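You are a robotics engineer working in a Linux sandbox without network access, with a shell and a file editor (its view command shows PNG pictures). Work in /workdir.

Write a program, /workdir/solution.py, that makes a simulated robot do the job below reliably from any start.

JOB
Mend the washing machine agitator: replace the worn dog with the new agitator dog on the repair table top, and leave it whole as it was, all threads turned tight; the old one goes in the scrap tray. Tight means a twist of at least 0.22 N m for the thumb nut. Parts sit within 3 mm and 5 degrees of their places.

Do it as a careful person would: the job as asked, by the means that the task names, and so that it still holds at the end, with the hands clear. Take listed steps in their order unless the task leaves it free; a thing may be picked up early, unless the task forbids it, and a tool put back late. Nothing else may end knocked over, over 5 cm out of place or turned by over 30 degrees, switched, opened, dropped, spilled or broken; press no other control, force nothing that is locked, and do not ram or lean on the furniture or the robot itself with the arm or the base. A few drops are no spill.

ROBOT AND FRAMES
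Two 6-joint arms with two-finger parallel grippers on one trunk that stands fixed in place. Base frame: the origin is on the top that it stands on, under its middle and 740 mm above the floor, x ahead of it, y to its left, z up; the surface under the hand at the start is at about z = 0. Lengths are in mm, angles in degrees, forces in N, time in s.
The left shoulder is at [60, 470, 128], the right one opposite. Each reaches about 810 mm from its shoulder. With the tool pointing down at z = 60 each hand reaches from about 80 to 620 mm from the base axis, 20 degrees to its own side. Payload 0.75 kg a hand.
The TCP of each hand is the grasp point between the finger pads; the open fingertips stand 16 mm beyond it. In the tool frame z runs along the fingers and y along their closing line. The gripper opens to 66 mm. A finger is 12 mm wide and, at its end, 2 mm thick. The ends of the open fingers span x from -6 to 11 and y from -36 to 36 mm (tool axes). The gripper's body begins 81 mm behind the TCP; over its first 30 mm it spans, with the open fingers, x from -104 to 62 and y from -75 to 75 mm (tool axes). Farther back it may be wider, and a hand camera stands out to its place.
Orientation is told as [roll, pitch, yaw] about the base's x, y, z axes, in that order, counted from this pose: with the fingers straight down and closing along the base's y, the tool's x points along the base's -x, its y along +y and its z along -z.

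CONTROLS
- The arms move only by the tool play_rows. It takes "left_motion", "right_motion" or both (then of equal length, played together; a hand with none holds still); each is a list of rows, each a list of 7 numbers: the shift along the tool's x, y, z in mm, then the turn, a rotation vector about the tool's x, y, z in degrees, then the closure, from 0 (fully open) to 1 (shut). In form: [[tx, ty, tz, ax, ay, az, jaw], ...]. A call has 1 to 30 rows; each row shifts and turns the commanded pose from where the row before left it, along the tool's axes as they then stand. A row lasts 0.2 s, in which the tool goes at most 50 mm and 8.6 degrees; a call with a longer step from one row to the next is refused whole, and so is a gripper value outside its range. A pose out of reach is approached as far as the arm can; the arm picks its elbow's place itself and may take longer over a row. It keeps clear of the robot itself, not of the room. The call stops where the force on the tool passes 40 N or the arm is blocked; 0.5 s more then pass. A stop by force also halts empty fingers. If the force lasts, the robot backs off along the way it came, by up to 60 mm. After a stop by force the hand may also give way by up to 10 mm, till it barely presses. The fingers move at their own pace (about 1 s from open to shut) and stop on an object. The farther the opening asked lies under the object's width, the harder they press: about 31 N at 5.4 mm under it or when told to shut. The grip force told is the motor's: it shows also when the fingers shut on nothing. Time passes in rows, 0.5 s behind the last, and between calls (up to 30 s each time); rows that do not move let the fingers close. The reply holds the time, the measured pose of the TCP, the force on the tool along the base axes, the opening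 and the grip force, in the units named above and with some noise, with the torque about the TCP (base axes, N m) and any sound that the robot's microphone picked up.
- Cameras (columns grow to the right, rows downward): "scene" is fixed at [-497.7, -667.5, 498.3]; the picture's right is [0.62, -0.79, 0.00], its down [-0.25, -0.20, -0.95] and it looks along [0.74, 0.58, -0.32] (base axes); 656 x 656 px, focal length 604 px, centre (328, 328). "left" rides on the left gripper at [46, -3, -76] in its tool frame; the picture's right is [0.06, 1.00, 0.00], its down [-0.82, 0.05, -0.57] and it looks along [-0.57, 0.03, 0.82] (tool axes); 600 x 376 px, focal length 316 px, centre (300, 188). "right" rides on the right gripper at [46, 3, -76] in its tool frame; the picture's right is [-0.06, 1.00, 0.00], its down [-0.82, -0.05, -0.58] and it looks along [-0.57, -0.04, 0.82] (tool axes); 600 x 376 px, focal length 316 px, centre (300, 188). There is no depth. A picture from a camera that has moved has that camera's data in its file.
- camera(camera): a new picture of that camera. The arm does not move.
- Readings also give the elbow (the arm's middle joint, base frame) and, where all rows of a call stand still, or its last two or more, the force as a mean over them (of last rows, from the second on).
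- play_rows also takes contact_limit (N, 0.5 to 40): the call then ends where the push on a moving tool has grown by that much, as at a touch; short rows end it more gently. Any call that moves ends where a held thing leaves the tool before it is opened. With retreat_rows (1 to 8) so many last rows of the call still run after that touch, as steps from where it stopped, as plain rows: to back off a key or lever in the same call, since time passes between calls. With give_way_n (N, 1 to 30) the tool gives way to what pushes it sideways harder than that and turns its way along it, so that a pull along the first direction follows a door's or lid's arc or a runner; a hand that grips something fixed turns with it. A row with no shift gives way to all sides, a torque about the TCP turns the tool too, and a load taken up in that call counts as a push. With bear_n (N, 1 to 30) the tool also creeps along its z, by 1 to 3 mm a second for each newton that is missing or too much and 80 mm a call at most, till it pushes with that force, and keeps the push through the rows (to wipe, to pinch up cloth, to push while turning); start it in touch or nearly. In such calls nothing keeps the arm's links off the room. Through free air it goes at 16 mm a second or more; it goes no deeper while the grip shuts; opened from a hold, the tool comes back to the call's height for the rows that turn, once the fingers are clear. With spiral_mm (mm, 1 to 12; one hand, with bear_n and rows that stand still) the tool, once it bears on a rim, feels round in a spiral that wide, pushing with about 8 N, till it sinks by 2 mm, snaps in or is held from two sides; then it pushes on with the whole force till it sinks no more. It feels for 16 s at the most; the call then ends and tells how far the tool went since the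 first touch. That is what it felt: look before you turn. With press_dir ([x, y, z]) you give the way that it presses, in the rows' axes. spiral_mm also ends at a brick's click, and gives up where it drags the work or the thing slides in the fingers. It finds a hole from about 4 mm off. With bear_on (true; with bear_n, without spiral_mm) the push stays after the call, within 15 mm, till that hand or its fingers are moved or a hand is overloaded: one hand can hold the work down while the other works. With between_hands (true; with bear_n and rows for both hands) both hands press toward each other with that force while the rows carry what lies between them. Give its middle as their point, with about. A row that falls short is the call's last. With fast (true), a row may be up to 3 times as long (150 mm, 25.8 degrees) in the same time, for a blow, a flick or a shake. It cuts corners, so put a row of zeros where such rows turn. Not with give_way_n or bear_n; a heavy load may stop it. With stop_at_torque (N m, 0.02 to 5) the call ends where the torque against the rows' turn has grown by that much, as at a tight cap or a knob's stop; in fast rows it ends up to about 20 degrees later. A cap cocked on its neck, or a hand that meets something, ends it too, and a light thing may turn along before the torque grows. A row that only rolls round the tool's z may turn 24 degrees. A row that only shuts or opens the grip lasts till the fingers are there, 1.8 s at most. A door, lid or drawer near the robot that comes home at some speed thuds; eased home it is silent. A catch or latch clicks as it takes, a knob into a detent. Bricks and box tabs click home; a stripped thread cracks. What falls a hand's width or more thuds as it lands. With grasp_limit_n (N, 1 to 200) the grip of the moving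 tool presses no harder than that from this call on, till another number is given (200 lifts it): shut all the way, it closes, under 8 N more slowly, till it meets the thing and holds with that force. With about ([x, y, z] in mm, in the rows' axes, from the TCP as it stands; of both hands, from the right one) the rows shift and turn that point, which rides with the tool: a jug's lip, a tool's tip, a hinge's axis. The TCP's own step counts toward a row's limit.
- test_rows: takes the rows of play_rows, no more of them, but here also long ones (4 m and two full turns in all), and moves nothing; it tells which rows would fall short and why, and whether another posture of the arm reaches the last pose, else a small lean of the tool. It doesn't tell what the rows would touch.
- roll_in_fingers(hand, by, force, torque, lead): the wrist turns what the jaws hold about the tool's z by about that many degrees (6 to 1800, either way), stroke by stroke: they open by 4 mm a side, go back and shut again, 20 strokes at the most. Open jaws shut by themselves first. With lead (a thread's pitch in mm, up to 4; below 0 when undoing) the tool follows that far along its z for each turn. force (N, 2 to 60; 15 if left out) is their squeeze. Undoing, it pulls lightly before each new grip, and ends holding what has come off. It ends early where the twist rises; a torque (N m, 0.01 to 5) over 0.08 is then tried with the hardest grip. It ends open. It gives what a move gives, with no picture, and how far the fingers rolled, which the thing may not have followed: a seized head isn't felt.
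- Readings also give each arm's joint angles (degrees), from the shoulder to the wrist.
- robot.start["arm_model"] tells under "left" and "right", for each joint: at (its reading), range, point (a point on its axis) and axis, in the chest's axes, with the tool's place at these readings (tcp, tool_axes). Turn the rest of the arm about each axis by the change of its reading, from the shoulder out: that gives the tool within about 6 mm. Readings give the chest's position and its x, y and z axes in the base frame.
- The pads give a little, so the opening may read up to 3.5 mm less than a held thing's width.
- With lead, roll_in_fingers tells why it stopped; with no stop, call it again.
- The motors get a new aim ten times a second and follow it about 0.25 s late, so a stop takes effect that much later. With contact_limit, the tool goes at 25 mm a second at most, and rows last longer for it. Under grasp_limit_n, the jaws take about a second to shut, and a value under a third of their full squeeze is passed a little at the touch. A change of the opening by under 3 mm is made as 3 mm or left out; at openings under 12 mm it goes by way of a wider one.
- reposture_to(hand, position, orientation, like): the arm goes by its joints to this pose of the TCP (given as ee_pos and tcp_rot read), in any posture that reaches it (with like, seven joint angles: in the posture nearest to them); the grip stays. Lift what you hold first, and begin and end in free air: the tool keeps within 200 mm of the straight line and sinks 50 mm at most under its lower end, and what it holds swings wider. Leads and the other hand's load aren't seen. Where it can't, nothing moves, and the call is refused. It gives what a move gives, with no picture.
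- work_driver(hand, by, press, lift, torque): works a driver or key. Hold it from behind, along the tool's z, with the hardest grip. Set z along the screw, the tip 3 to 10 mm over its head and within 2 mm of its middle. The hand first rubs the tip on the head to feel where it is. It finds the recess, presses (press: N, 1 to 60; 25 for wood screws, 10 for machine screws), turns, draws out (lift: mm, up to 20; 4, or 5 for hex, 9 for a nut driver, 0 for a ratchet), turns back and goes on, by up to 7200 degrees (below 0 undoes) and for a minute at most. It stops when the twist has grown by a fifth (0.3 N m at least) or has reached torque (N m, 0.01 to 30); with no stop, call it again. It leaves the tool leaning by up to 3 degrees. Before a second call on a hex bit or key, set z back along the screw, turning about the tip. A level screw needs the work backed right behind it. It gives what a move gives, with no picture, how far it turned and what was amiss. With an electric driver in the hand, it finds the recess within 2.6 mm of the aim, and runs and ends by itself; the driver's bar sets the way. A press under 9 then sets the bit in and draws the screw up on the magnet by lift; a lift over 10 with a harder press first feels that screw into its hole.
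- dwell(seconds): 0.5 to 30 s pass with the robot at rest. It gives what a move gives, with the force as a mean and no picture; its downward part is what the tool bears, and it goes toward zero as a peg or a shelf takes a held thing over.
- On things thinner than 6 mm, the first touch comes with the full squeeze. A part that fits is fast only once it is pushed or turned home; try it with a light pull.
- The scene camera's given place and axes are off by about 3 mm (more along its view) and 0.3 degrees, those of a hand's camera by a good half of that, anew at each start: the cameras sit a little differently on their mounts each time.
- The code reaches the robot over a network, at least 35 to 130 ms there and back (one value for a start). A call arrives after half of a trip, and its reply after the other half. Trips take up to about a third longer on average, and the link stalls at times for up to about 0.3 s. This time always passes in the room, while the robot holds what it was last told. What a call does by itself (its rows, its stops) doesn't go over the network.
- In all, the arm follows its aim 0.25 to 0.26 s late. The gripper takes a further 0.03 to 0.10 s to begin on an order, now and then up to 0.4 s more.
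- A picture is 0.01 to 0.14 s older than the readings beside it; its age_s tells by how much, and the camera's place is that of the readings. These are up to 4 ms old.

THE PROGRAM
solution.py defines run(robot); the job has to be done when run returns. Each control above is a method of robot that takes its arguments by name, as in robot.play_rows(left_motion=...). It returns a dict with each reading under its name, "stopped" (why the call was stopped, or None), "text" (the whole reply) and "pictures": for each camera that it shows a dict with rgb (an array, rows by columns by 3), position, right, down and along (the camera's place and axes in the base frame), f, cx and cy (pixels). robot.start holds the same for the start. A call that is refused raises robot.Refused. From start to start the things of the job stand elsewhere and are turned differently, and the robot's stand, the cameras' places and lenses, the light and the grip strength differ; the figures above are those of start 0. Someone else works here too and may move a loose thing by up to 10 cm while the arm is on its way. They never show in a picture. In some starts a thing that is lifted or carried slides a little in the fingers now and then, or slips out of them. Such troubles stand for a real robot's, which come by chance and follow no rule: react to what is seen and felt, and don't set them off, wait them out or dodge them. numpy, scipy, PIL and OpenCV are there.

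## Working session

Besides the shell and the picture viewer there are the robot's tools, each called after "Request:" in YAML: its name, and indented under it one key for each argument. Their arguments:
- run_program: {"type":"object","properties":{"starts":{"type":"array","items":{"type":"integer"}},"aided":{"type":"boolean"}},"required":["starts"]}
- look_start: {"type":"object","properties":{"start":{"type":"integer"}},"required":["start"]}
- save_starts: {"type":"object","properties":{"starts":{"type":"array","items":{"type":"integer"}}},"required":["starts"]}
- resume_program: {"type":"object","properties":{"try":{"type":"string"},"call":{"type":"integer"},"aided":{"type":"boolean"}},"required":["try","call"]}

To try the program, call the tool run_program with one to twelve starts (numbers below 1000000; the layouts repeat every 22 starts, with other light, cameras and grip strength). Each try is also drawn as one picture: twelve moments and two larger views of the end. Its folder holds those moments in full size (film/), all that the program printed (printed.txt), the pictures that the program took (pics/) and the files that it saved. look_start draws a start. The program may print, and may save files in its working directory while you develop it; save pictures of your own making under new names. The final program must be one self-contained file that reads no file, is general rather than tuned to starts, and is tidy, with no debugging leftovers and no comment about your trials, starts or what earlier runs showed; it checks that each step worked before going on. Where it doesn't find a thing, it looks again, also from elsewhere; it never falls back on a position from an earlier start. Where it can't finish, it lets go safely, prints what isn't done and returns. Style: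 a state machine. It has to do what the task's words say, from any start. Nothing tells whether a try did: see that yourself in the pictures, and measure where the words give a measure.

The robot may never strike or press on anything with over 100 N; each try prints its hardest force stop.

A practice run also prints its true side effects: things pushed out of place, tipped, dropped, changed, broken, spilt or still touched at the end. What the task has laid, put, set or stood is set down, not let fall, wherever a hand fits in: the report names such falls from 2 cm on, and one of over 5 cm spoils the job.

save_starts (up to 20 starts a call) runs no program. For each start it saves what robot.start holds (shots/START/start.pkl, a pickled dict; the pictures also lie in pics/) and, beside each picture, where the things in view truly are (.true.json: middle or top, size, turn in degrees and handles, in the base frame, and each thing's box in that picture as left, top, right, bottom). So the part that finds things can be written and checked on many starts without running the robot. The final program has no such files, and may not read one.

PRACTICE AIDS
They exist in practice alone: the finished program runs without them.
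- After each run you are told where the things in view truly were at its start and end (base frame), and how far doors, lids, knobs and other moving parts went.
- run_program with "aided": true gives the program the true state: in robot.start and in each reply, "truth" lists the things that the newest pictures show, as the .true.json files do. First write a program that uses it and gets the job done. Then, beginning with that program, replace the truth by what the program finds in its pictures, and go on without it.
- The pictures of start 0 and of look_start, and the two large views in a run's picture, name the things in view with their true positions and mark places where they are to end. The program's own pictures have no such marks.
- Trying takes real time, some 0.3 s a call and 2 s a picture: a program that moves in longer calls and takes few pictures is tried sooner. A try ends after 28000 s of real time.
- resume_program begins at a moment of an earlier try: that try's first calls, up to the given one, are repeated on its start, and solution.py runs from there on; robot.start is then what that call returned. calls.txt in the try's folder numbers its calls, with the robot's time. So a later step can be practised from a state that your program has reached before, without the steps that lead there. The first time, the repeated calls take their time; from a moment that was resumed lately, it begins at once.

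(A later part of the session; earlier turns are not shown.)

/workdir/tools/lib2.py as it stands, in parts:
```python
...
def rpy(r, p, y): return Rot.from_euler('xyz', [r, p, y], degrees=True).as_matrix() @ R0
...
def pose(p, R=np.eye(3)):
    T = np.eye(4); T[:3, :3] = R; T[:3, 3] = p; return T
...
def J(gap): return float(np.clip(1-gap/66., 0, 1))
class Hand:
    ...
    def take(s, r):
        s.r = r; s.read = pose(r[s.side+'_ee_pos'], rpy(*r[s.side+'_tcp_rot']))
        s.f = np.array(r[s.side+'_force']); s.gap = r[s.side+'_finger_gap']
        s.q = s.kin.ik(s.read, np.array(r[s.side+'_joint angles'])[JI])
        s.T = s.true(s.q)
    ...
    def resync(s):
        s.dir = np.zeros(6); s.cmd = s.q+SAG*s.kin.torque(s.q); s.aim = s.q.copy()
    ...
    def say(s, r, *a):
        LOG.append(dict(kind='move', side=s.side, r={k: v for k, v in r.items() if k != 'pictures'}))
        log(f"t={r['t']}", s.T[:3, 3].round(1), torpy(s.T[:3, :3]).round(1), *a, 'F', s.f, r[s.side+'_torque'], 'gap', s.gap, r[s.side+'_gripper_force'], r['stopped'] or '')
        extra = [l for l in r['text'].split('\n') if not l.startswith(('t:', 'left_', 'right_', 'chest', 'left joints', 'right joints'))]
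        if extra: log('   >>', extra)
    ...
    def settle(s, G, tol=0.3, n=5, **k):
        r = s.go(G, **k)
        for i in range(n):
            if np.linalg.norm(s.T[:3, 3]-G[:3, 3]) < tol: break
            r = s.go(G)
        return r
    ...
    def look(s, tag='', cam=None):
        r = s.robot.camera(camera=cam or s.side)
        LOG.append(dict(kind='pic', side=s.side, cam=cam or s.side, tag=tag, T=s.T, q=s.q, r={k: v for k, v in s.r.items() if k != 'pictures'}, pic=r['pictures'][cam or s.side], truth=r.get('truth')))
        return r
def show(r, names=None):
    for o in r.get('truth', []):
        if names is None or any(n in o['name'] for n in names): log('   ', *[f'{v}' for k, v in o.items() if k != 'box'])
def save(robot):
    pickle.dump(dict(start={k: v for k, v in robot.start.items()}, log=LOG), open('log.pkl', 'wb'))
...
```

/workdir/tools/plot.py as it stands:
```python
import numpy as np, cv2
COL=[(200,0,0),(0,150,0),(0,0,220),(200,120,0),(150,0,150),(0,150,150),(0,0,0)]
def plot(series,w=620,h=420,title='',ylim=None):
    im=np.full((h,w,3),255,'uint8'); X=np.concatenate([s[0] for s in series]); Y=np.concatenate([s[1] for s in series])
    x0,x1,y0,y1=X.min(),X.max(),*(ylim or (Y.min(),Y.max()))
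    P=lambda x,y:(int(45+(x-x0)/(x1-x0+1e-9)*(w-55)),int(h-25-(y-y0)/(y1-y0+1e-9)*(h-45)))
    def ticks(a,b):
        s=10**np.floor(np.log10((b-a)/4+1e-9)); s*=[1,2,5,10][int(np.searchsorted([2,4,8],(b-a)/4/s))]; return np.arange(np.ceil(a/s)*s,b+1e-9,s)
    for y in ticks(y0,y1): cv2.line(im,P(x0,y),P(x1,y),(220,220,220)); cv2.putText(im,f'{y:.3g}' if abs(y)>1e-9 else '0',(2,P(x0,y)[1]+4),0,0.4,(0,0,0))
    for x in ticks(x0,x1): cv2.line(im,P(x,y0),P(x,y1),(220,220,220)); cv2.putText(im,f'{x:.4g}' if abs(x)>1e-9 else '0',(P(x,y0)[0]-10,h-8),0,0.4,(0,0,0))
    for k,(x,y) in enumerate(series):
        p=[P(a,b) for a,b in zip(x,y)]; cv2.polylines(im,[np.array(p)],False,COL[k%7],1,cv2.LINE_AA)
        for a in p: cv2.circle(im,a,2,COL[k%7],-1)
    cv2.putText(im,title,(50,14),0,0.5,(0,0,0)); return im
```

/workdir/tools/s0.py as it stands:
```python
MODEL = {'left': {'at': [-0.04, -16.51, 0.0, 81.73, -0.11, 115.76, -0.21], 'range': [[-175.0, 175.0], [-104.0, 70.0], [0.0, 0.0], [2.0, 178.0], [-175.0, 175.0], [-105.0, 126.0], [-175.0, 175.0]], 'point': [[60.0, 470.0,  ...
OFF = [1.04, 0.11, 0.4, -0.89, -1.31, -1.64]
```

Request:
run_program:
  starts: [0]

```text
start 0: the program crashed; ended at 68 s after 78 calls; force stops 0; side effects: none; picture: runs/010_start0/film.png
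truly, at the start (base frame, mm): agitator base middle [199.0, -99.0, 105.0], turned -104.0 degrees; thrust ring middle [199.0, -99.0, 57.0], turned -104.0 degrees; agitator dog middle [39.0, -170.0, 11.0], turned 13.0 degrees; auger sleeve middle [199.0, -99.0, 108.0], turned -104.0 degrees; retainer plate middle [199.0, -99.0, 166.0], turned -104.0 degrees; softener cup middle [199.0, -99.0, 198.0], turned -104.0 degrees; scrap top [191.0, 164.0, 4.0], turned -56.0 degrees; leaflet middle [507.0, -301.0, 133.0], turned -91.0 degrees; washer parts box middle [530.0, 420.0, 40.0], turned -78.0 degrees
truly, at the end (base frame, mm): agitator base middle [199.0, -99.0, 105.0], turned -104.0 degrees; thrust ring middle [199.0, -99.0, 57.0], turned -104.0 degrees; agitator dog middle [39.0, -170.0, 11.0], turned 13.0 degrees; auger sleeve middle [199.0, -99.0, 108.0], turned -104.0 degrees; retainer plate middle [199.0, -99.0, 166.0], turned -104.0 degrees; softener cup middle [199.0, -99.0, 198.0], turned -104.0 degrees; scrap top [191.0, 164.0, 4.0], turned -56.0 degrees; leaflet middle [507.0, -301.0, 133.0], turned -91.0 degrees; washer parts box middle [530.0, 420.0, 40.0], turned -78.0 degrees
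Traceback (most recent call last):
  File "solution.py", line 136, in run
    for c in [-1.5, -1.5, -1.5, 1.5, 1.5, 1.5, 1.0, 1.0, 0.5, 0.5, 0, 0, 0.5, 0.5, 1, 1]: step(c)
                                                                                          ~~~~^^^
  File "solution.py", line 132, in step
    r = robot.play_rows(right_motion=[[*map(float, d[:3, 3]), *map(float, rotvec(d[:3, :3])), 0.]]+[[0.]*7]*hold); h.take(r)
Refused: row 1 steps farther than a row can; nothing moved
```

```bash
cd /workdir; cat > tmp/q2.py <<'EOF'
import sys; sys.path.insert(0,'tools')
from plot import *
D=np.load('runs/010_start0/D.npy'); n=np.arange(len(D))
ims=[plot([(n,D[:,1]),(n,D[:,7+j])],title=f'joint {j+1}') for j in range(6)]
cv2.imwrite('tmp/a.png',np.vstack([np.hstack(ims[:3]),np.hstack(ims[3:])])[...,::-1])
EOF
python3 tmp/q2.py
```

```text
Traceback (most recent call last):
  File "/workdir/tmp/q2.py", line 3, in <module>
    D=np.load('runs/010_start0/D.npy'); n=np.arange(len(D))
FileNotFoundError: [Errno 2] No such file or directory: 'runs/010_start0/D.npy'
```

View /workdir/tmp/a.png

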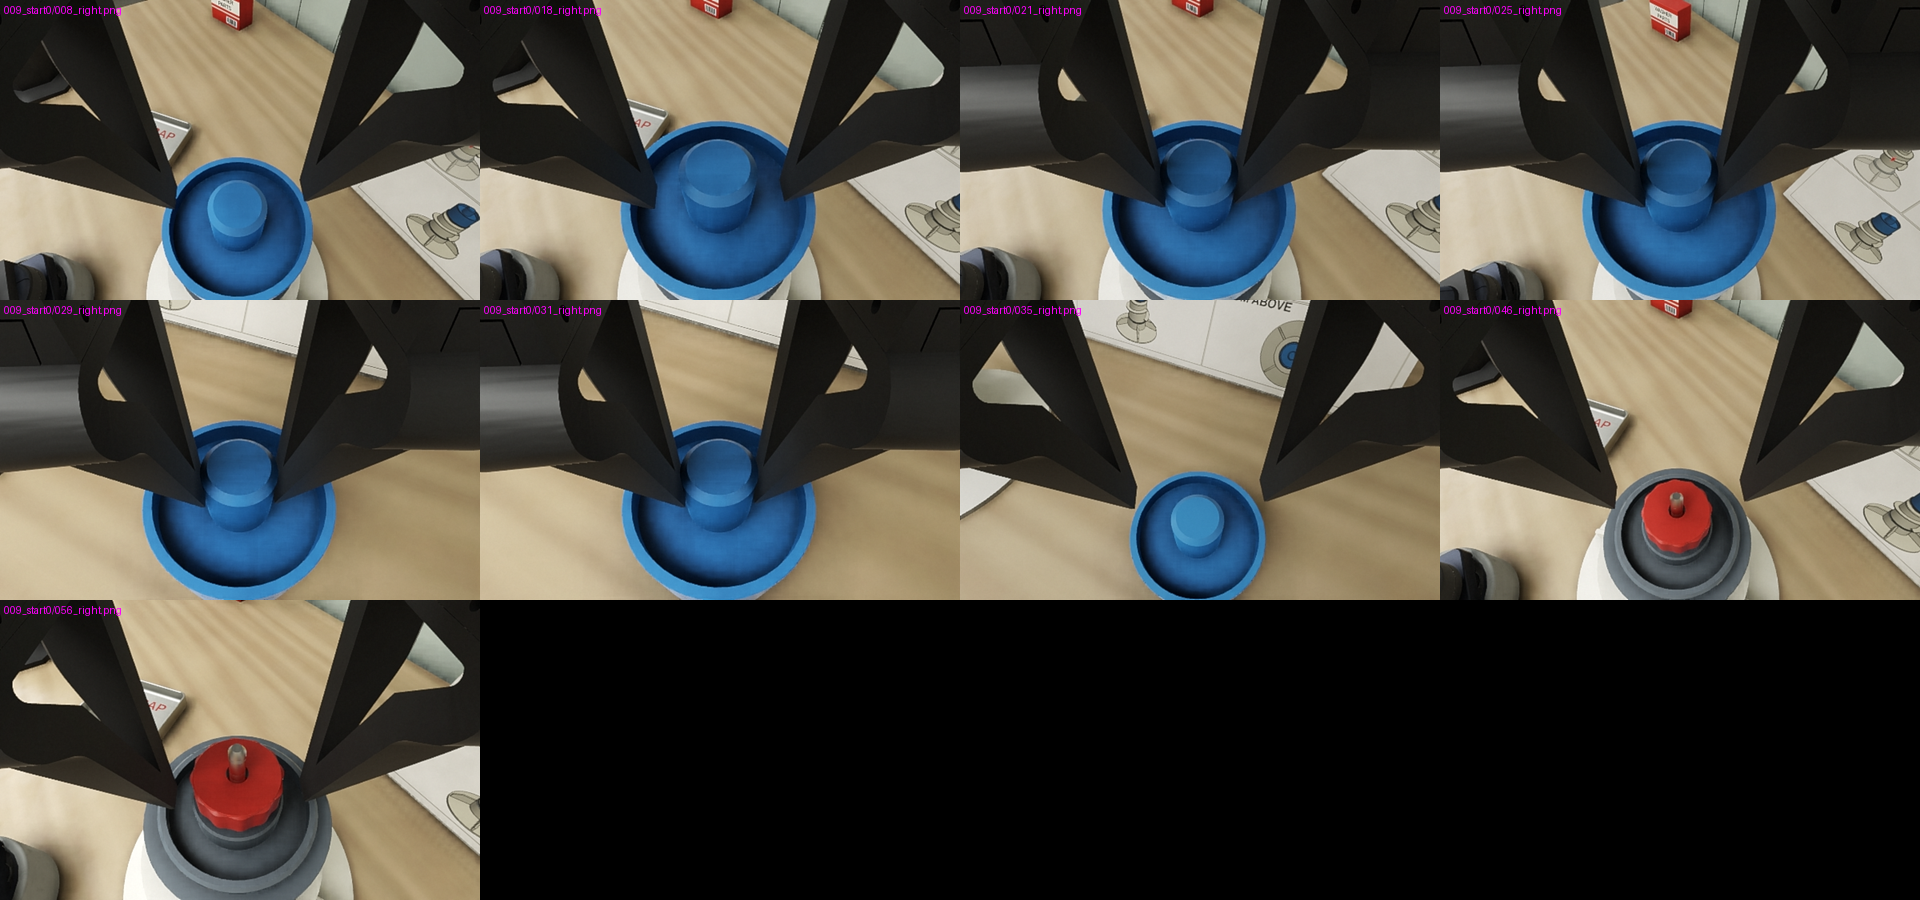

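```bash
cd /workdir && ls -la . tools runs && cat tools/lib2.py tools/s0.py tools/e5.py
```

```text
.:
total 44
drwxr-xr-x  8 agent agent 4096 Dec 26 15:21 .
drwxr-xr-x 22 root  root  4096 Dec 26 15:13 ..
drwxr-xr-x  2 agent agent 4096 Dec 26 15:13 pics
drwxr-xr-x 16 agent agent 4096 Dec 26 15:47 runs
drwxr-xr-x 24 agent agent 4096 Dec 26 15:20 shots
-rw-r--r--  1 agent agent 8955 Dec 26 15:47 solution.py
drwxr-xr-x  3 agent agent 4096 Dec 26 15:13 start0
drwxr-xr-x  2 agent agent 4096 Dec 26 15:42 tmp
drwxr-xr-x  2 agent agent 4096 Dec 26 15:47 tools

runs:
total 64
drwxr-xr-x 16 agent agent 4096 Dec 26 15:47 .
drwxr-xr-x  8 agent agent 4096 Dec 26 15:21 ..
drwxr-xr-x  4 agent agent 4096 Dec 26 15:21 003_start0
drwxr-xr-x  4 agent agent 4096 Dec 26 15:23 004_start0
drwxr-xr-x  4 agent agent 4096 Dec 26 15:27 005_start0
drwxr-xr-x  4 agent agent 4096 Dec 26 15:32 006_start0
drwxr-xr-x  4 agent agent 4096 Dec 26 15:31 006_start16
drwxr-xr-x  4 agent agent 4096 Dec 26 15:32 006_start7
drwxr-xr-x  4 agent agent 4096 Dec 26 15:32 006_start9
drwxr-xr-x  4 agent agent 4096 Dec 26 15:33 007_start21
drwxr-xr-x  4 agent agent 4096 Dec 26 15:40 008_start0
drwxr-xr-x  4 agent agent 4096 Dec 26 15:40 008_start10
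drwxr-xr-x  4 agent agent 4096 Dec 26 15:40 008_start15
drwxr-xr-x  4 agent agent 4096 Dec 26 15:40 008_start7
drwxr-xr-x  4 agent agent 4096 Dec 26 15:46 009_start0
drwxr-xr-x  4 agent agent 4096 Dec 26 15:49 010_start0

tools:
total 80
drwxr-xr-x 2 agent agent 4096 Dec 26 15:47 .
drwxr-xr-x 8 agent agent 4096 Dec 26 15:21 ..
-rw-r--r-- 1 agent agent  840 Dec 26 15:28 crop.py
-rw-r--r-- 1 agent agent  674 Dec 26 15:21 e1.py
-rw-r--r-- 1 agent agent 1295 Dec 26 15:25 e2.py
-rw-r--r-- 1 agent agent 1272 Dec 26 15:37 e3.py
-rw-r--r-- 1 agent agent  851 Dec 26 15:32 e4.py
-rw-r--r-- 1 agent agent  865 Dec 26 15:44 e5.py
-rw-r--r-- 1 agent agent  779 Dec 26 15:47 e6.py
-rw-r--r-- 1 agent agent 4803 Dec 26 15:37 fit1.py
-rw-r--r-- 1 agent agent 2361 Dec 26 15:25 lib0.py
-rw-r--r-- 1 agent agent 4584 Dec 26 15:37 lib1.py
-rw-r--r-- 1 agent agent 6702 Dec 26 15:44 lib2.py
-rw-r--r-- 1 agent agent  716 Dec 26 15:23 mont.py
-rw-r--r-- 1 agent agent 1149 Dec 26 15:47 plot.py
-rw-r--r-- 1 agent agent 1474 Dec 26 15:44 s0.py
-rw-r--r-- 1 agent agent 2456 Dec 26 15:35 vis1.py
import numpy as np, json, pickle, cv2
from scipy.spatial.transform import Rotation as Rot
np.set_printoptions(precision=2, suppress=True, linewidth=170)
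OUT = open('out.txt', 'w') if __name__ != 'lib2' else None
def log(*a): print(*a, file=OUT, flush=True)
R0 = np.diag([-1., 1., -1.])
def rpy(r, p, y): return Rot.from_euler('xyz', [r, p, y], degrees=True).as_matrix() @ R0
def torpy(R): return Rot.from_matrix(R @ R0).as_euler('xyz', degrees=True)
def rot(v): return cv2.Rodrigues(np.radians(np.asarray(v, float)))[0]
def rotvec(R): return Rot.from_matrix(R).as_rotvec(degrees=True)
def pose(p, R=np.eye(3)):
    T = np.eye(4); T[:3, :3] = R; T[:3, 3] = p; return T
def tf(T, P): return np.asarray(P)@T[:3, :3].T + T[:3, 3]
def inv(T): return pose(-T[:3, :3].T@T[:3, 3], T[:3, :3].T)
def up(z): return pose([0, 0, z])
JI = [0, 1, 3, 4, 5, 6]
class Kin:
    def __init__(s, model):
        s.at = np.array(model['at'])[JI]; s.rng = np.array(model['range'])[JI]
        s.pt = np.array(model['point'])[JI] + [0, 0, 128.]
        ax = np.array(model['axis'])[JI]; s.ax = ax/np.linalg.norm(ax, axis=1)[:, None]
        u, _, vt = np.linalg.svd(np.array(model['tool_axes']).T)
        s.T0 = pose(np.array(model['tcp']) + [0, 0, 128.], u@vt)
    def chain(s, q):
        T = np.eye(4); P = []; A = []
        for i in range(6):
            P.append(T[:3, :3]@s.pt[i] + T[:3, 3]); A.append(T[:3, :3]@s.ax[i])
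            R = rot(s.ax[i]*(q[i]-s.at[i])); T = T @ pose(s.pt[i]-R@s.pt[i], R)
        return T@s.T0, np.array(P), np.array(A)
    def fk(s, q): return s.chain(q)[0]
    def jac(s, q):
        T, P, A = s.chain(q)
        return T, np.vstack([np.radians(np.cross(A, T[:3, 3]-P)).T, A.T])
    def ik(s, G, q):
        q = np.array(q, float)
        for i in range(60):
            T, Jm = s.jac(q)
            e = np.r_[G[:3, 3]-T[:3, 3], rotvec(G[:3, :3]@T[:3, :3].T)]
            if np.abs(e).max() < 1e-3: return q
            d = np.linalg.solve(Jm.T@Jm + 1e-5*np.eye(6), Jm.T@e)
            q += d*min(1, 15/np.abs(d).max())
        return None
    def torque(s, q):
        T, P, A = s.chain(q)
        c = np.array([P[1]+0.65*(P[2]-P[1]), P[2]+0.4*(P[3]-P[2]), P[3]+0.5*(P[4]-P[3]), P[4]+0.45*(P[5]-P[4]), tf(T, [-8, 0, -105.])])
        m = np.array([0.8, 0.35, 0.45, 0.12, 0.7])
        return np.array([A[j]@np.cross(m[max(j-1, 0):]@(c[max(j-1, 0):]-P[j]), [0, 0, -9.81e-3]) for j in range(6)])
LOG = []
SAG = np.array([0, -0.13, -0.18, -0.9, -0.55, 0])
FLEX = np.array([0, 0, 0, -0.3, -0.28, -3.0])
def J(gap): return float(np.clip(1-gap/66., 0, 1))
class Hand:
    def __init__(s, robot, side, model=None, off=np.zeros(6)):
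        s.robot, s.side = robot, side
        s.kin = Kin((model or robot.start['arm_model'])[side]); s.off = np.array(off, float)
        s.band = np.array([0.29, 0.36, 0.38, 0.1, 0.05, 0.35])
        s.take(robot.start); s.resync(); s.jaw = J(s.gap) if robot.start[side+'_gripper_force'] < 3 else 1.
    def take(s, r):
        s.r = r; s.read = pose(r[s.side+'_ee_pos'], rpy(*r[s.side+'_tcp_rot']))
        s.f = np.array(r[s.side+'_force']); s.gap = r[s.side+'_finger_gap']
        s.q = s.kin.ik(s.read, np.array(r[s.side+'_joint angles'])[JI])
        s.T = s.true(s.q)
    def true(s, q): return s.kin.fk(q+s.off+FLEX*s.kin.torque(q))
    def solve(s, T, q):
        q = s.kin.ik(T, q+s.off)
        return None if q is None else q-s.off-FLEX*s.kin.torque(q)
    def resync(s):
        s.dir = np.zeros(6); s.cmd = s.q+SAG*s.kin.torque(s.q); s.aim = s.q.copy()
    def line(s, G, step=30., astep=6., start=None):
        q = s.q if start is None else start; T = s.true(q)
        rv = rotvec(G[:3, :3]@T[:3, :3].T); d = G[:3, 3]-T[:3, 3]
        n = max(1, int(np.ceil(max(np.linalg.norm(d)/step, np.linalg.norm(rv)/astep)))); Q = []
        for t in np.arange(1, n+1)/n:
            q = s.solve(pose(T[:3, 3]+t*d, rot(rv*t)@T[:3, :3]), q)
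            assert q is not None and -61 < q[0] < 75.5 and (q > s.kin.rng[:, 0]+1).all() and (q < s.kin.rng[:, 1]-1).all(), ('reach', q)
            Q.append(q)
        return Q
    def follow(s, Q, jaw=None, hold=2, free=True, **k):
        if jaw is not None: s.jaw = jaw
        rows = []; last = s.q.copy(); C = s.kin.fk(s.cmd)
        for q in Q:
            mv = np.abs(q-last) > 0.04
            s.dir[mv] = np.sign(q-last)[mv]; last[mv] = q[mv]
            s.cmd = q+SAG*s.kin.torque(q)+s.band*s.dir
            N = s.kin.fk(s.cmd); D = inv(C)@N; C = N
            rows.append([*map(float, D[:3, 3]), *map(float, rotvec(D[:3, :3])), s.jaw]); s.aim = q
        rows += [[0.]*6+[s.jaw]]*hold
        for i in range(0, len(rows), 30):
            r = s.robot.play_rows(**{s.side+'_motion': rows[i:i+30]}, **k); s.take(r)
            if r['stopped']: break
        A = s.true(s.aim); s.err = s.T[:3, 3]-A[:3, 3]
        s.say(r, 'err', s.err, 'dq', s.q-s.aim, 'dir', s.dir.astype(int))
        if r['stopped'] or 'bear_n' in k: s.resync()
        elif free: s.cmd = s.cmd+(s.q-s.aim)*0.9
        return r
    def say(s, r, *a):
        LOG.append(dict(kind='move', side=s.side, r={k: v for k, v in r.items() if k != 'pictures'}))
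        log(f"t={r['t']}", s.T[:3, 3].round(1), torpy(s.T[:3, :3]).round(1), *a, 'F', s.f, r[s.side+'_torque'], 'gap', s.gap, r[s.side+'_gripper_force'], r['stopped'] or '')
        extra = [l for l in r['text'].split('\n') if not l.startswith(('t:', 'left_', 'right_', 'chest', 'left joints', 'right joints'))]
        if extra: log('   >>', extra)
    def go(s, G, step=30., astep=6., **k): return s.follow(s.line(G, step, astep), **k)
    def settle(s, G, tol=0.3, n=5, **k):
        r = s.go(G, **k)
        for i in range(n):
            if np.linalg.norm(s.T[:3, 3]-G[:3, 3]) < tol: break
            r = s.go(G)
        return r
    def grip(s, jaw, **k):
        s.jaw = jaw; r = s.robot.play_rows(**{s.side+'_motion': [[0.]*6+[jaw]]}, **k); s.take(r); s.say(r, 'grip'); return r
    def dwell(s, t=1.):
        r = s.robot.dwell(seconds=t); s.take(r); s.say(r, 'dwell'); return r
    def look(s, tag='', cam=None):
        r = s.robot.camera(camera=cam or s.side)
        LOG.append(dict(kind='pic', side=s.side, cam=cam or s.side, tag=tag, T=s.T, q=s.q, r={k: v for k, v in s.r.items() if k != 'pictures'}, pic=r['pictures'][cam or s.side], truth=r.get('truth')))
        return r
def show(r, names=None):
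    for o in r.get('truth', []):
        if names is None or any(n in o['name'] for n in names): log('   ', *[f'{v}' for k, v in o.items() if k != 'box'])
def save(robot):
    pickle.dump(dict(start={k: v for k, v in robot.start.items()}, log=LOG), open('log.pkl', 'wb'))
def truth(r, name):
    for o in r.get('truth', []):
        if o['name'] == name: return o
MODEL = {'left': {'at': [-0.04, -16.51, 0.0, 81.73, -0.11, 115.76, -0.21], 'range': [[-175.0, 175.0], [-104.0, 70.0], [0.0, 0.0], [2.0, 178.0], [-175.0, 175.0], [-105.0, 126.0], [-175.0, 175.0]], 'point': [[60.0, 470.0, -48.0], [60.0, 470.0, 0.0], [60.0, 470.0, 0.0], [31.8, 470.0, 304.6], [213.4, 470.1, 388.4], [304.2, 470.2, 430.3], [302.4, 470.3, 325.6]], 'axis': [[0.0, 0.0, -1.0], [-0.0007, 1.0, 0.0], [0.0, 0.0, 0.0], [-0.0007, 1.0, 0.0], [-0.9079, -0.0006, -0.4192], [-0.0015, 1.0, 0.0017], [0.017, -0.0017, 0.9999]], 'slides': [False, False, False, False, False, False, False], 'tcp': [300.9, 470.5, 230.6], 'tool_axes': [[-0.9999, 0.0014, 0.0162], [0.0014, 1.0, 0.0017], [-0.0162, 0.0017, -0.9999]]}, 'right': {'at': [35.38, -13.68, 0.0, 77.92, 0.05, 116.76, 35.3], 'range': [[-175.0, 175.0], [-104.0, 70.0], [0.0, 0.0], [2.0, 178.0], [-175.0, 175.0], [-105.0, 126.0], [-175.0, 175.0]], 'point': [[60.0, -470.0, -48.0], [60.0, -470.0, 0.0], [60.0, -470.0, 0.0], [49.3, -477.6, 305.6], [196.2, -373.3, 392.5], [269.6, -321.1, 436.0], [268.1, -322.1, 331.3]], 'axis': [[0.0, 0.0, 1.0], [-0.5791, 0.8153, 0.0], [0.0, 0.0, 0.0], [-0.5791, 0.8153, 0.0], [0.7343, 0.5215, 0.4346], [-0.5794, 0.8151, 0.0008], [-0.0148, -0.0095, -0.9998]], 'slides': [False, False, False, False, False, False, False], 'tcp': [266.7, -323.0, 236.3], 'tool_axes': [[-0.9999, -0.001, 0.014], [-0.0011, 1.0, -0.0095], [-0.014, -0.0095, -0.9999]]}}
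OFF = [1.04, 0.11, 0.4, -0.89, -1.31, -1.64]
def run(robot):
    try: main(robot)
    finally: save(robot)
def main(robot):
    h = Hand(robot, 'right', MODEL, OFF); R = rpy(0, 0, 60); A = np.array([199, -99, 0.])
    at = lambda z, A=A, R=R: pose(A+[0, 0, z], R)
    h.settle(at(270), jaw=J(52)); h.look()
    h.go(at(232), step=8); h.settle(at(232)); h.look()
    h.grip(1.); h.dwell(); h.look()
    h.go(at(300), step=8); h.dwell(); r = h.look(); show(r, ['cup', 'base'])
    P = np.array([215, -390, 0.]); RP = rpy(0, 0, 30)
    h.go(at(300, P, RP)); h.go(at(85, P, RP)); r = h.look(); show(r, ['cup'])
    h.go(at(70, P, RP), step=3); r = h.look(); show(r, ['cup'])
    h.grip(J(52)); h.go(at(130, P, RP)); r = h.look(); show(r, ['cup'])
    h.go(at(270, P, RP)); h.go(at(270)); h.settle(at(235)); r = h.look(); show(r, ['nut'])
    h.go(at(195), step=8); h.settle(at(195)); h.look(); h.look(cam='scene')
```

```bash
cd /workdir && cat tools/vis1.py tools/fit1.py tools/mont.py tools/crop.py tools/e6.py
```

```text
import numpy as np, cv2, pickle, json
from scipy.ndimage import map_coordinates
from lib1 import *
class View:
    def __init__(s, pic):
        s.rgb = pic['rgb']; s.f = pic['f']; s.c = np.array([pic['cx'], pic['cy']])-0.5
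        u, _, vt = np.linalg.svd(np.array([pic['right'], pic['down'], pic['along']]).T)
        s.T = pose(pic['position'], u@vt)
        s.img = cv2.GaussianBlur(np.sqrt(s.rgb.astype(np.float32)+4)*16, (0, 0), 0.6)
        s.dark = cv2.dilate((cv2.GaussianBlur(s.rgb, (0, 0), 1).max(2) < 0).astype('uint8'), np.ones((5, 5)))
    def proj(s, Pc): return Pc[..., :2]/Pc[..., 2:]*s.f + s.c
    def sample(s, uv):
        uv = uv.astype(np.float32)
        return cv2.remap(s.img, uv[..., 0], uv[..., 1], cv2.INTER_CUBIC, borderMode=cv2.BORDER_REPLICATE)
def loadpic(path):
    from PIL import Image
    d = json.load(open(path[:-4]+'.json')); d['rgb'] = np.asarray(Image.open(path).convert('RGB')); return d
def tf(T, P): return P@T[:3, :3].T + T[:3, 3]
def inv(T): return pose(-T[:3, :3].T@T[:3, 3], T[:3, :3].T)
def hidden(P, C, rings, eps=0.4):
    D = C-P; h = np.zeros(len(P), bool)
    dz = np.where(np.abs(D[:, 2]) < 1e-6, 1e-6, D[:, 2])
    tm = -(P[:, :2]*D[:, :2]).sum(1)/np.maximum((D[:, :2]**2).sum(1), 1e-9)
    for ri, ro, z0, z1 in rings:
        a, b = (z0+eps-P[:, 2])/dz, (z1-eps-P[:, 2])/dz
        lo, hi = np.clip(np.minimum(a, b), 0, 1), np.clip(np.maximum(a, b), 0, 1)
        rr = lambda t: np.hypot(P[:, 0]+t*D[:, 0], P[:, 1]+t*D[:, 1])
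        h |= (hi > lo) & (rr(np.clip(tm, lo, hi)) < ro-eps) & (np.maximum(rr(lo), rr(hi)) > ri+eps)
    return h
def circle(r, z, n=None):
    n = n or int(max(24, r*2.5)); a = np.arange(n)*2*np.pi/n
    return np.c_[r*np.cos(a), r*np.sin(a), np.full(n, z)], np.c_[-np.sin(a), np.cos(a), np.zeros(n)]
def overlay(v, items, sc=3, box=None):
    im = cv2.resize(v.rgb, None, fx=sc, fy=sc, interpolation=cv2.INTER_CUBIC)
    for uv, col in items:
        for p in uv:
            if np.abs(p).max() < 5000: cv2.circle(im, tuple(np.round(((p+0.5)*sc-0.5)*16).astype(int)), 16, col, -1, cv2.LINE_AA, 4)
    if v.rgb.shape[0] == 376: im = im[::-1, ::-1]
    if box: im = im[box[1]*sc:box[3]*sc, box[0]*sc:box[2]*sc]
    return np.ascontiguousarray(im)
def write(path, im): cv2.imwrite(path, im[..., ::-1])
def grid(ims, cols):
    ims = list(ims)
    while len(ims) % cols: ims.append(ims[0]*0)
    return np.vstack([np.hstack(ims[i:i+cols]) for i in range(0, len(ims), cols)])
from vis1 import *
from scipy.optimize import least_squares
def finger_mask(v):
    g = cv2.GaussianBlur(v.rgb, (0, 0), 1).astype(int)
    m = ((g.max(2) < 62) & (g.max(2)-g.min(2) < 22)).astype('uint8')
    m = cv2.morphologyEx(m, cv2.MORPH_OPEN, np.ones((7, 7)))
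    n, lab = cv2.connectedComponents(m)
    keep = set(lab[-1]) | set(lab[:, 0]) | set(lab[:, -1]); keep.discard(0)
    return cv2.dilate(np.isin(lab, list(keep)).astype('uint8'), np.ones((9, 9)))
def samples(circles, rings, C):
    """circles: (r,z,pol,mode) ; returns angle, id"""
    A, I = [], []
    for i, (r, z, pol, mode) in enumerate(circles):
        P, _ = circle(r, z); a = np.arctan2(P[:, 1], P[:, 0])
        face = (P[:, :2]*(C[:2]-P[:, :2])).sum(1) > 0
        ok = ~hidden(P, C, rings)
        if mode == 'far': ok &= ~face
        if mode == 'near': ok &= face
        A.append(a[ok]); I.append(np.full(ok.sum(), i))
    return np.concatenate(A), np.concatenate(I)
def pts(G, a, i): return np.c_[G[i, 0]*np.cos(a), G[i, 0]*np.sin(a), G[i, 1]]
def measure(v, Tco, circles, rings, w, thr=2.5):
    G = np.array([c[:2] for c in circles], float); pol = np.array([c[2] for c in circles])
    a, i = samples(circles, rings, inv(Tco)[:3, 3])
    uv = v.proj(tf(Tco, pts(G, a, i))); t = v.proj(tf(Tco, pts(G, a+0.01, i)))-uv
    t /= np.linalg.norm(t, axis=1)[:, None]; n = np.c_[t[:, 1], -t[:, 0]]
    o = v.proj(tf(Tco, pts(G+[0.5, 0], a, i)))-uv; n *= np.sign((n*o).sum(1))[:, None]
    H, W = v.rgb.shape[:2]
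    ok = (uv[:, 0] > 4) & (uv[:, 0] < W-5) & (uv[:, 1] > 4) & (uv[:, 1] < H-5)
    if not hasattr(v, 'fm'): v.fm = finger_mask(v)
    ok[ok] &= v.fm[uv[ok, 1].astype(int), uv[ok, 0].astype(int)] == 0
    a, i, uv, n, t = a[ok], i[ok], uv[ok], n[ok], t[ok]
    s = np.arange(-w-1.5, w+1.51, 0.5)
    prof = sum(v.sample(uv[:, None]+n[:, None]*s[None, :, None]+k*t[:, None]) for k in (-1, 0, 1))/3
    g = prof[:, 2:]-prof[:, :-2]; s = s[1:-1]
    mag = np.linalg.norm(g, axis=2)/np.sqrt(3)
    from scipy.ndimage import gaussian_filter1d
    gs = gaussian_filter1d(g, 2, axis=1)
    p = pol[i][:, None]; chroma = -(gs[..., 2]-gs[..., 0]); lum = -g.mean(2)
    sel = np.where(p == 0, mag, np.where(np.abs(p) == 1, np.sign(p)*lum, 2*np.sign(p)*chroma))
    sc = np.sqrt(lum**2+0.3*(mag**2-lum**2).clip(0))
    pk = (sc[:, 1:-1] >= sc[:, :-2]) & (sc[:, 1:-1] > sc[:, 2:])
    val = np.where(pk, np.minimum(sel, sc)[:, 1:-1], 0)*np.exp(-0.5*(s[1:-1]/w)**2)
    k = val.argmax(1)+1; ar = np.arange(len(k))
    y0, y1, y2 = sc[ar, k-1], sc[ar, k], sc[ar, k+1]
    d = s[k]+0.5*0.5*(y0-y2)/np.minimum(y0-2*y1+y2, -1e-6)
    ok = val.max(1) > thr
    return a[ok], i[ok], (uv+n*d[:, None])[ok], n[ok]
def move(Tco, x):
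    R = rot([x[3], x[4], 0]); c = np.array([0, 0, 150.])
    return Tco@pose(x[:3]+c-R@c, R)
def fit(v, Tco, circles, rings, ws=(16, 12, 8, 5, 3, 2, 1.5)):
    G = np.array([c[:2] for c in circles], float)
    for w in ws:
        a, i, uv, n = measure(v, Tco, circles, rings, w)
        P = pts(G, a, i)
        f = lambda x: np.r_[((v.proj(tf(move(Tco, x), P))-uv)*n).sum(1), x*[.02, .02, .02, .1, .1]*w/4]
        r = least_squares(f, np.zeros(5), loss='cauchy', f_scale=max(0.3, w/6)); Tco = move(Tco, r.x)
    return Tco, (a, i, uv, n), r.fun[:-5]
def geometry(views, Ts, circles, rings, fixed, w=1.5):
    G0 = np.array([c[:2] for c in circles], float)
    M = [measure(v, T, circles, rings, w) for v, T in zip(views, Ts)]
    free = np.ones(G0.shape, bool)
    for f in fixed: free[f] = False
    nf = free.sum(); x = np.zeros(nf+5*len(views))
    def res(k, g, xp):
        G = G0.copy(); G[free] += g; a, i, uv, n = M[k]
        return ((views[k].proj(tf(move(Ts[k], xp), pts(G, a, i)))-uv)*n).sum(1)
    for it in range(8):
        H = np.eye(len(x))*0.05; b = -0.05*x; allr = []
        for k in range(len(views)):
            idx = np.r_[np.arange(nf), nf+5*k+np.arange(5)]; y = x[idx]; r0 = res(k, y[:nf], y[nf:])
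            Jm = np.array([(res(k, (y+e*1e-3)[:nf], (y+e*1e-3)[nf:])-r0)/1e-3 for e in np.eye(len(y))]).T
            wt = 1/(1+(r0/0.3)**2); H[np.ix_(idx, idx)] += Jm.T@(Jm*wt[:, None]); b[idx] -= Jm.T@(r0*wt); allr.append(r0)
        x += np.linalg.solve(H, b)
    G = G0.copy(); G[free] += x[:nf]
    ids = np.concatenate([m[1] for m in M]); allr = np.concatenate(allr)
    st = [(int((ids == i).sum()), float(np.median(np.abs(allr[ids == i]))) if (ids == i).any() else 0) for i in range(len(circles))]
    return [(g[0], g[1], *c[2:]) for g, c in zip(G, circles)], [move(T, x[nf+5*k:nf+5*k+5]) for k, T in enumerate(Ts)], st
def draw(v, Tco, circles, rings, sc=2, box=(150, 0, 450, 376)):
    G = np.array([c[:2] for c in circles], float); a, i = samples(circles, rings, inv(Tco)[:3, 3])
    return overlay(v, [(v.proj(tf(Tco, pts(G, a, i)))[::2], (255, 0, 255))], sc, box)
import sys, glob, numpy as np
from PIL import Image, ImageDraw
# mont.py out cols scale files...
out, cols, sc = sys.argv[1], int(sys.argv[2]), float(sys.argv[3])
fs = sys.argv[4:]
ims = []
for f in fs:
    im = Image.open(f).convert('RGB')
    if im.size == (600, 376) and not __import__('os').environ.get('NOROT'): im = im.rotate(180)
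    im = im.resize((int(im.width*sc), int(im.height*sc)), Image.LANCZOS)
    ImageDraw.Draw(im).text((4, 4), '/'.join(f.split('/')[-3::2]), fill=(255, 0, 255))
    ims.append(im)
w = max(i.width for i in ims); h = max(i.height for i in ims)
M = Image.new('RGB', (w*cols, h*((len(ims)+cols-1)//cols)))
for k, im in enumerate(ims): M.paste(im, (k % cols*w, k//cols*h))
M.save(out)
import sys, os, numpy as np
from PIL import Image, ImageDraw
# crop.py out cols scale x0 y0 x1 y1 files...   (box in the upright = 180deg-turned hand picture)
out, cols, sc = sys.argv[1], int(sys.argv[2]), float(sys.argv[3]); box = tuple(map(int, sys.argv[4:8]))
ims = []
for f in sys.argv[8:]:
    im = Image.open(f).convert('RGB')
    if im.size == (600, 376): im = im.rotate(180)
    im = im.crop(box)
    g = float(os.environ.get('GAMMA', 1))
    im = Image.fromarray((255*(np.asarray(im)/255.)**g).astype('uint8'))
    im = im.resize((int(im.width*sc), int(im.height*sc)), Image.BICUBIC)
    ImageDraw.Draw(im).text((4, 4), f.split('/')[-1], fill=(255, 0, 255)); ims.append(im)
w, h = ims[0].size
M = Image.new('RGB', (w*cols, h*((len(ims)+cols-1)//cols)))
for k, im in enumerate(ims): M.paste(im, (k % cols*w, k//cols*h))
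M.save(out)
def run(robot):
    h = Hand(robot, 'right', MODEL, OFF); R = rpy(0, 0, 60)
    h.go(pose([230, -210, 270], R)); h.dwell(3)
    c0 = h.cmd.copy(); q0 = h.q.copy(); D = []
    def step(c, hold=0):
        N = h.kin.fk(c0+c); d = inv(h.kin.fk(h.cmd))@N; h.cmd = c0+c
        r = robot.play_rows(right_motion=[[*map(float, d[:3, 3]), *map(float, rotvec(d[:3, :3])), 0.]]+[[0.]*7]*hold); h.take(r)
        D.append(np.r_[r['t'], c*np.ones(6), h.q-q0, h.f, r['right_torque']])
    seq = list(np.arange(0, 1.55, 0.1))+[1.5]*3+list(np.arange(1.4, -1.55, -0.1))+[-1.5]*3+list(np.arange(-1.4, 0.55, 0.1))
    for c in seq: step(c)
    for c in [-1.5, -1.5, -1.5, 1.5, 1.5, 1.5, 1.0, 1.0, 0.5, 0.5, 0, 0, 0.5, 0.5, 1, 1]: step(c)
    for i in range(4): step(1, 20)
    np.save('D.npy', D)
```

```bash
cd /workdir && cat > tools/e7.py <<'E'
def run(robot):
    try: main(robot)
    finally: save(robot)
def main(robot):
    h = Hand(robot, 'right', MODEL, OFF); R = rpy(0, 0, 60); A = np.array([200, -99, 0.])
    at = lambda z, A=A, R=R: pose(A+[0, 0, z], R)
    h.settle(at(194), jaw=J(46), n=2); r = h.look(); show(r, ['nut', 'base'])
    for i in range(4):
        r = robot.roll_in_fingers(hand='right', by=-360, force=20, lead=-1.5); h.take(r); h.say(r, 'roll'); h.resync()
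        r = h.look(); show(r, ['nut', 'base', 'reta', 'sleeve'])
E
cat tools/lib2.py tools/s0.py tools/e7.py > solution.py; tail -5 runs/009_start0/calls.txt
```

```text
43 57.0 s play_rows
44 58.2 s play_rows
45 59.4 s play_rows
46 59.5 s camera
47 59.6 s camera
```

Request:
resume_program:
  try: "009_start0"
  call: 47
  aided: true

```text
start 0: the program ran to its end; ended at 314 s after 12 calls; force stops 0; side effects: none; picture: runs/011_start0/film.png
truly, at the start (base frame, mm): agitator base middle [199.0, -99.0, 105.0], turned -104.0 degrees; thrust ring middle [199.0, -99.0, 57.0], turned -104.0 degrees; agitator dog middle [39.0, -170.0, 11.0], turned 13.0 degrees; auger sleeve middle [199.0, -99.0, 108.0], turned -104.0 degrees; retainer plate middle [199.0, -99.0, 166.0], turned -104.0 degrees; softener cup middle [199.0, -99.0, 198.0], turned -104.0 degrees; scrap top [191.0, 164.0, 4.0], turned -56.0 degrees; leaflet middle [507.0, -301.0, 133.0], turned -91.0 degrees; washer parts box middle [530.0, 420.0, 40.0], turned -78.0 degrees
truly, at the end (base frame, mm): agitator base middle [201.0, -97.0, 105.0], turned -103.0 degrees; thrust ring middle [201.0, -97.0, 58.0], turned -103.0 degrees; agitator dog middle [39.0, -170.0, 11.0], turned 13.0 degrees; auger sleeve middle [201.0, -97.0, 108.0], turned -103.0 degrees; retainer plate middle [202.0, -97.0, 166.0], turned -101.0 degrees; thumb nut middle [201.0, -97.0, 188.0], turned 168.0 degrees; softener cup middle [215.0, -390.0, 37.0], turned -133.0 degrees; scrap top [191.0, 164.0, 4.0], turned -56.0 degrees; scrap tray middle [191.0, 164.0, 11.0], turned -56.0 degrees; leaflet middle [507.0, -301.0, 133.0], turned -91.0 degrees; washer parts box middle [530.0, 420.0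, 40.0], turned -78.0 degrees
```

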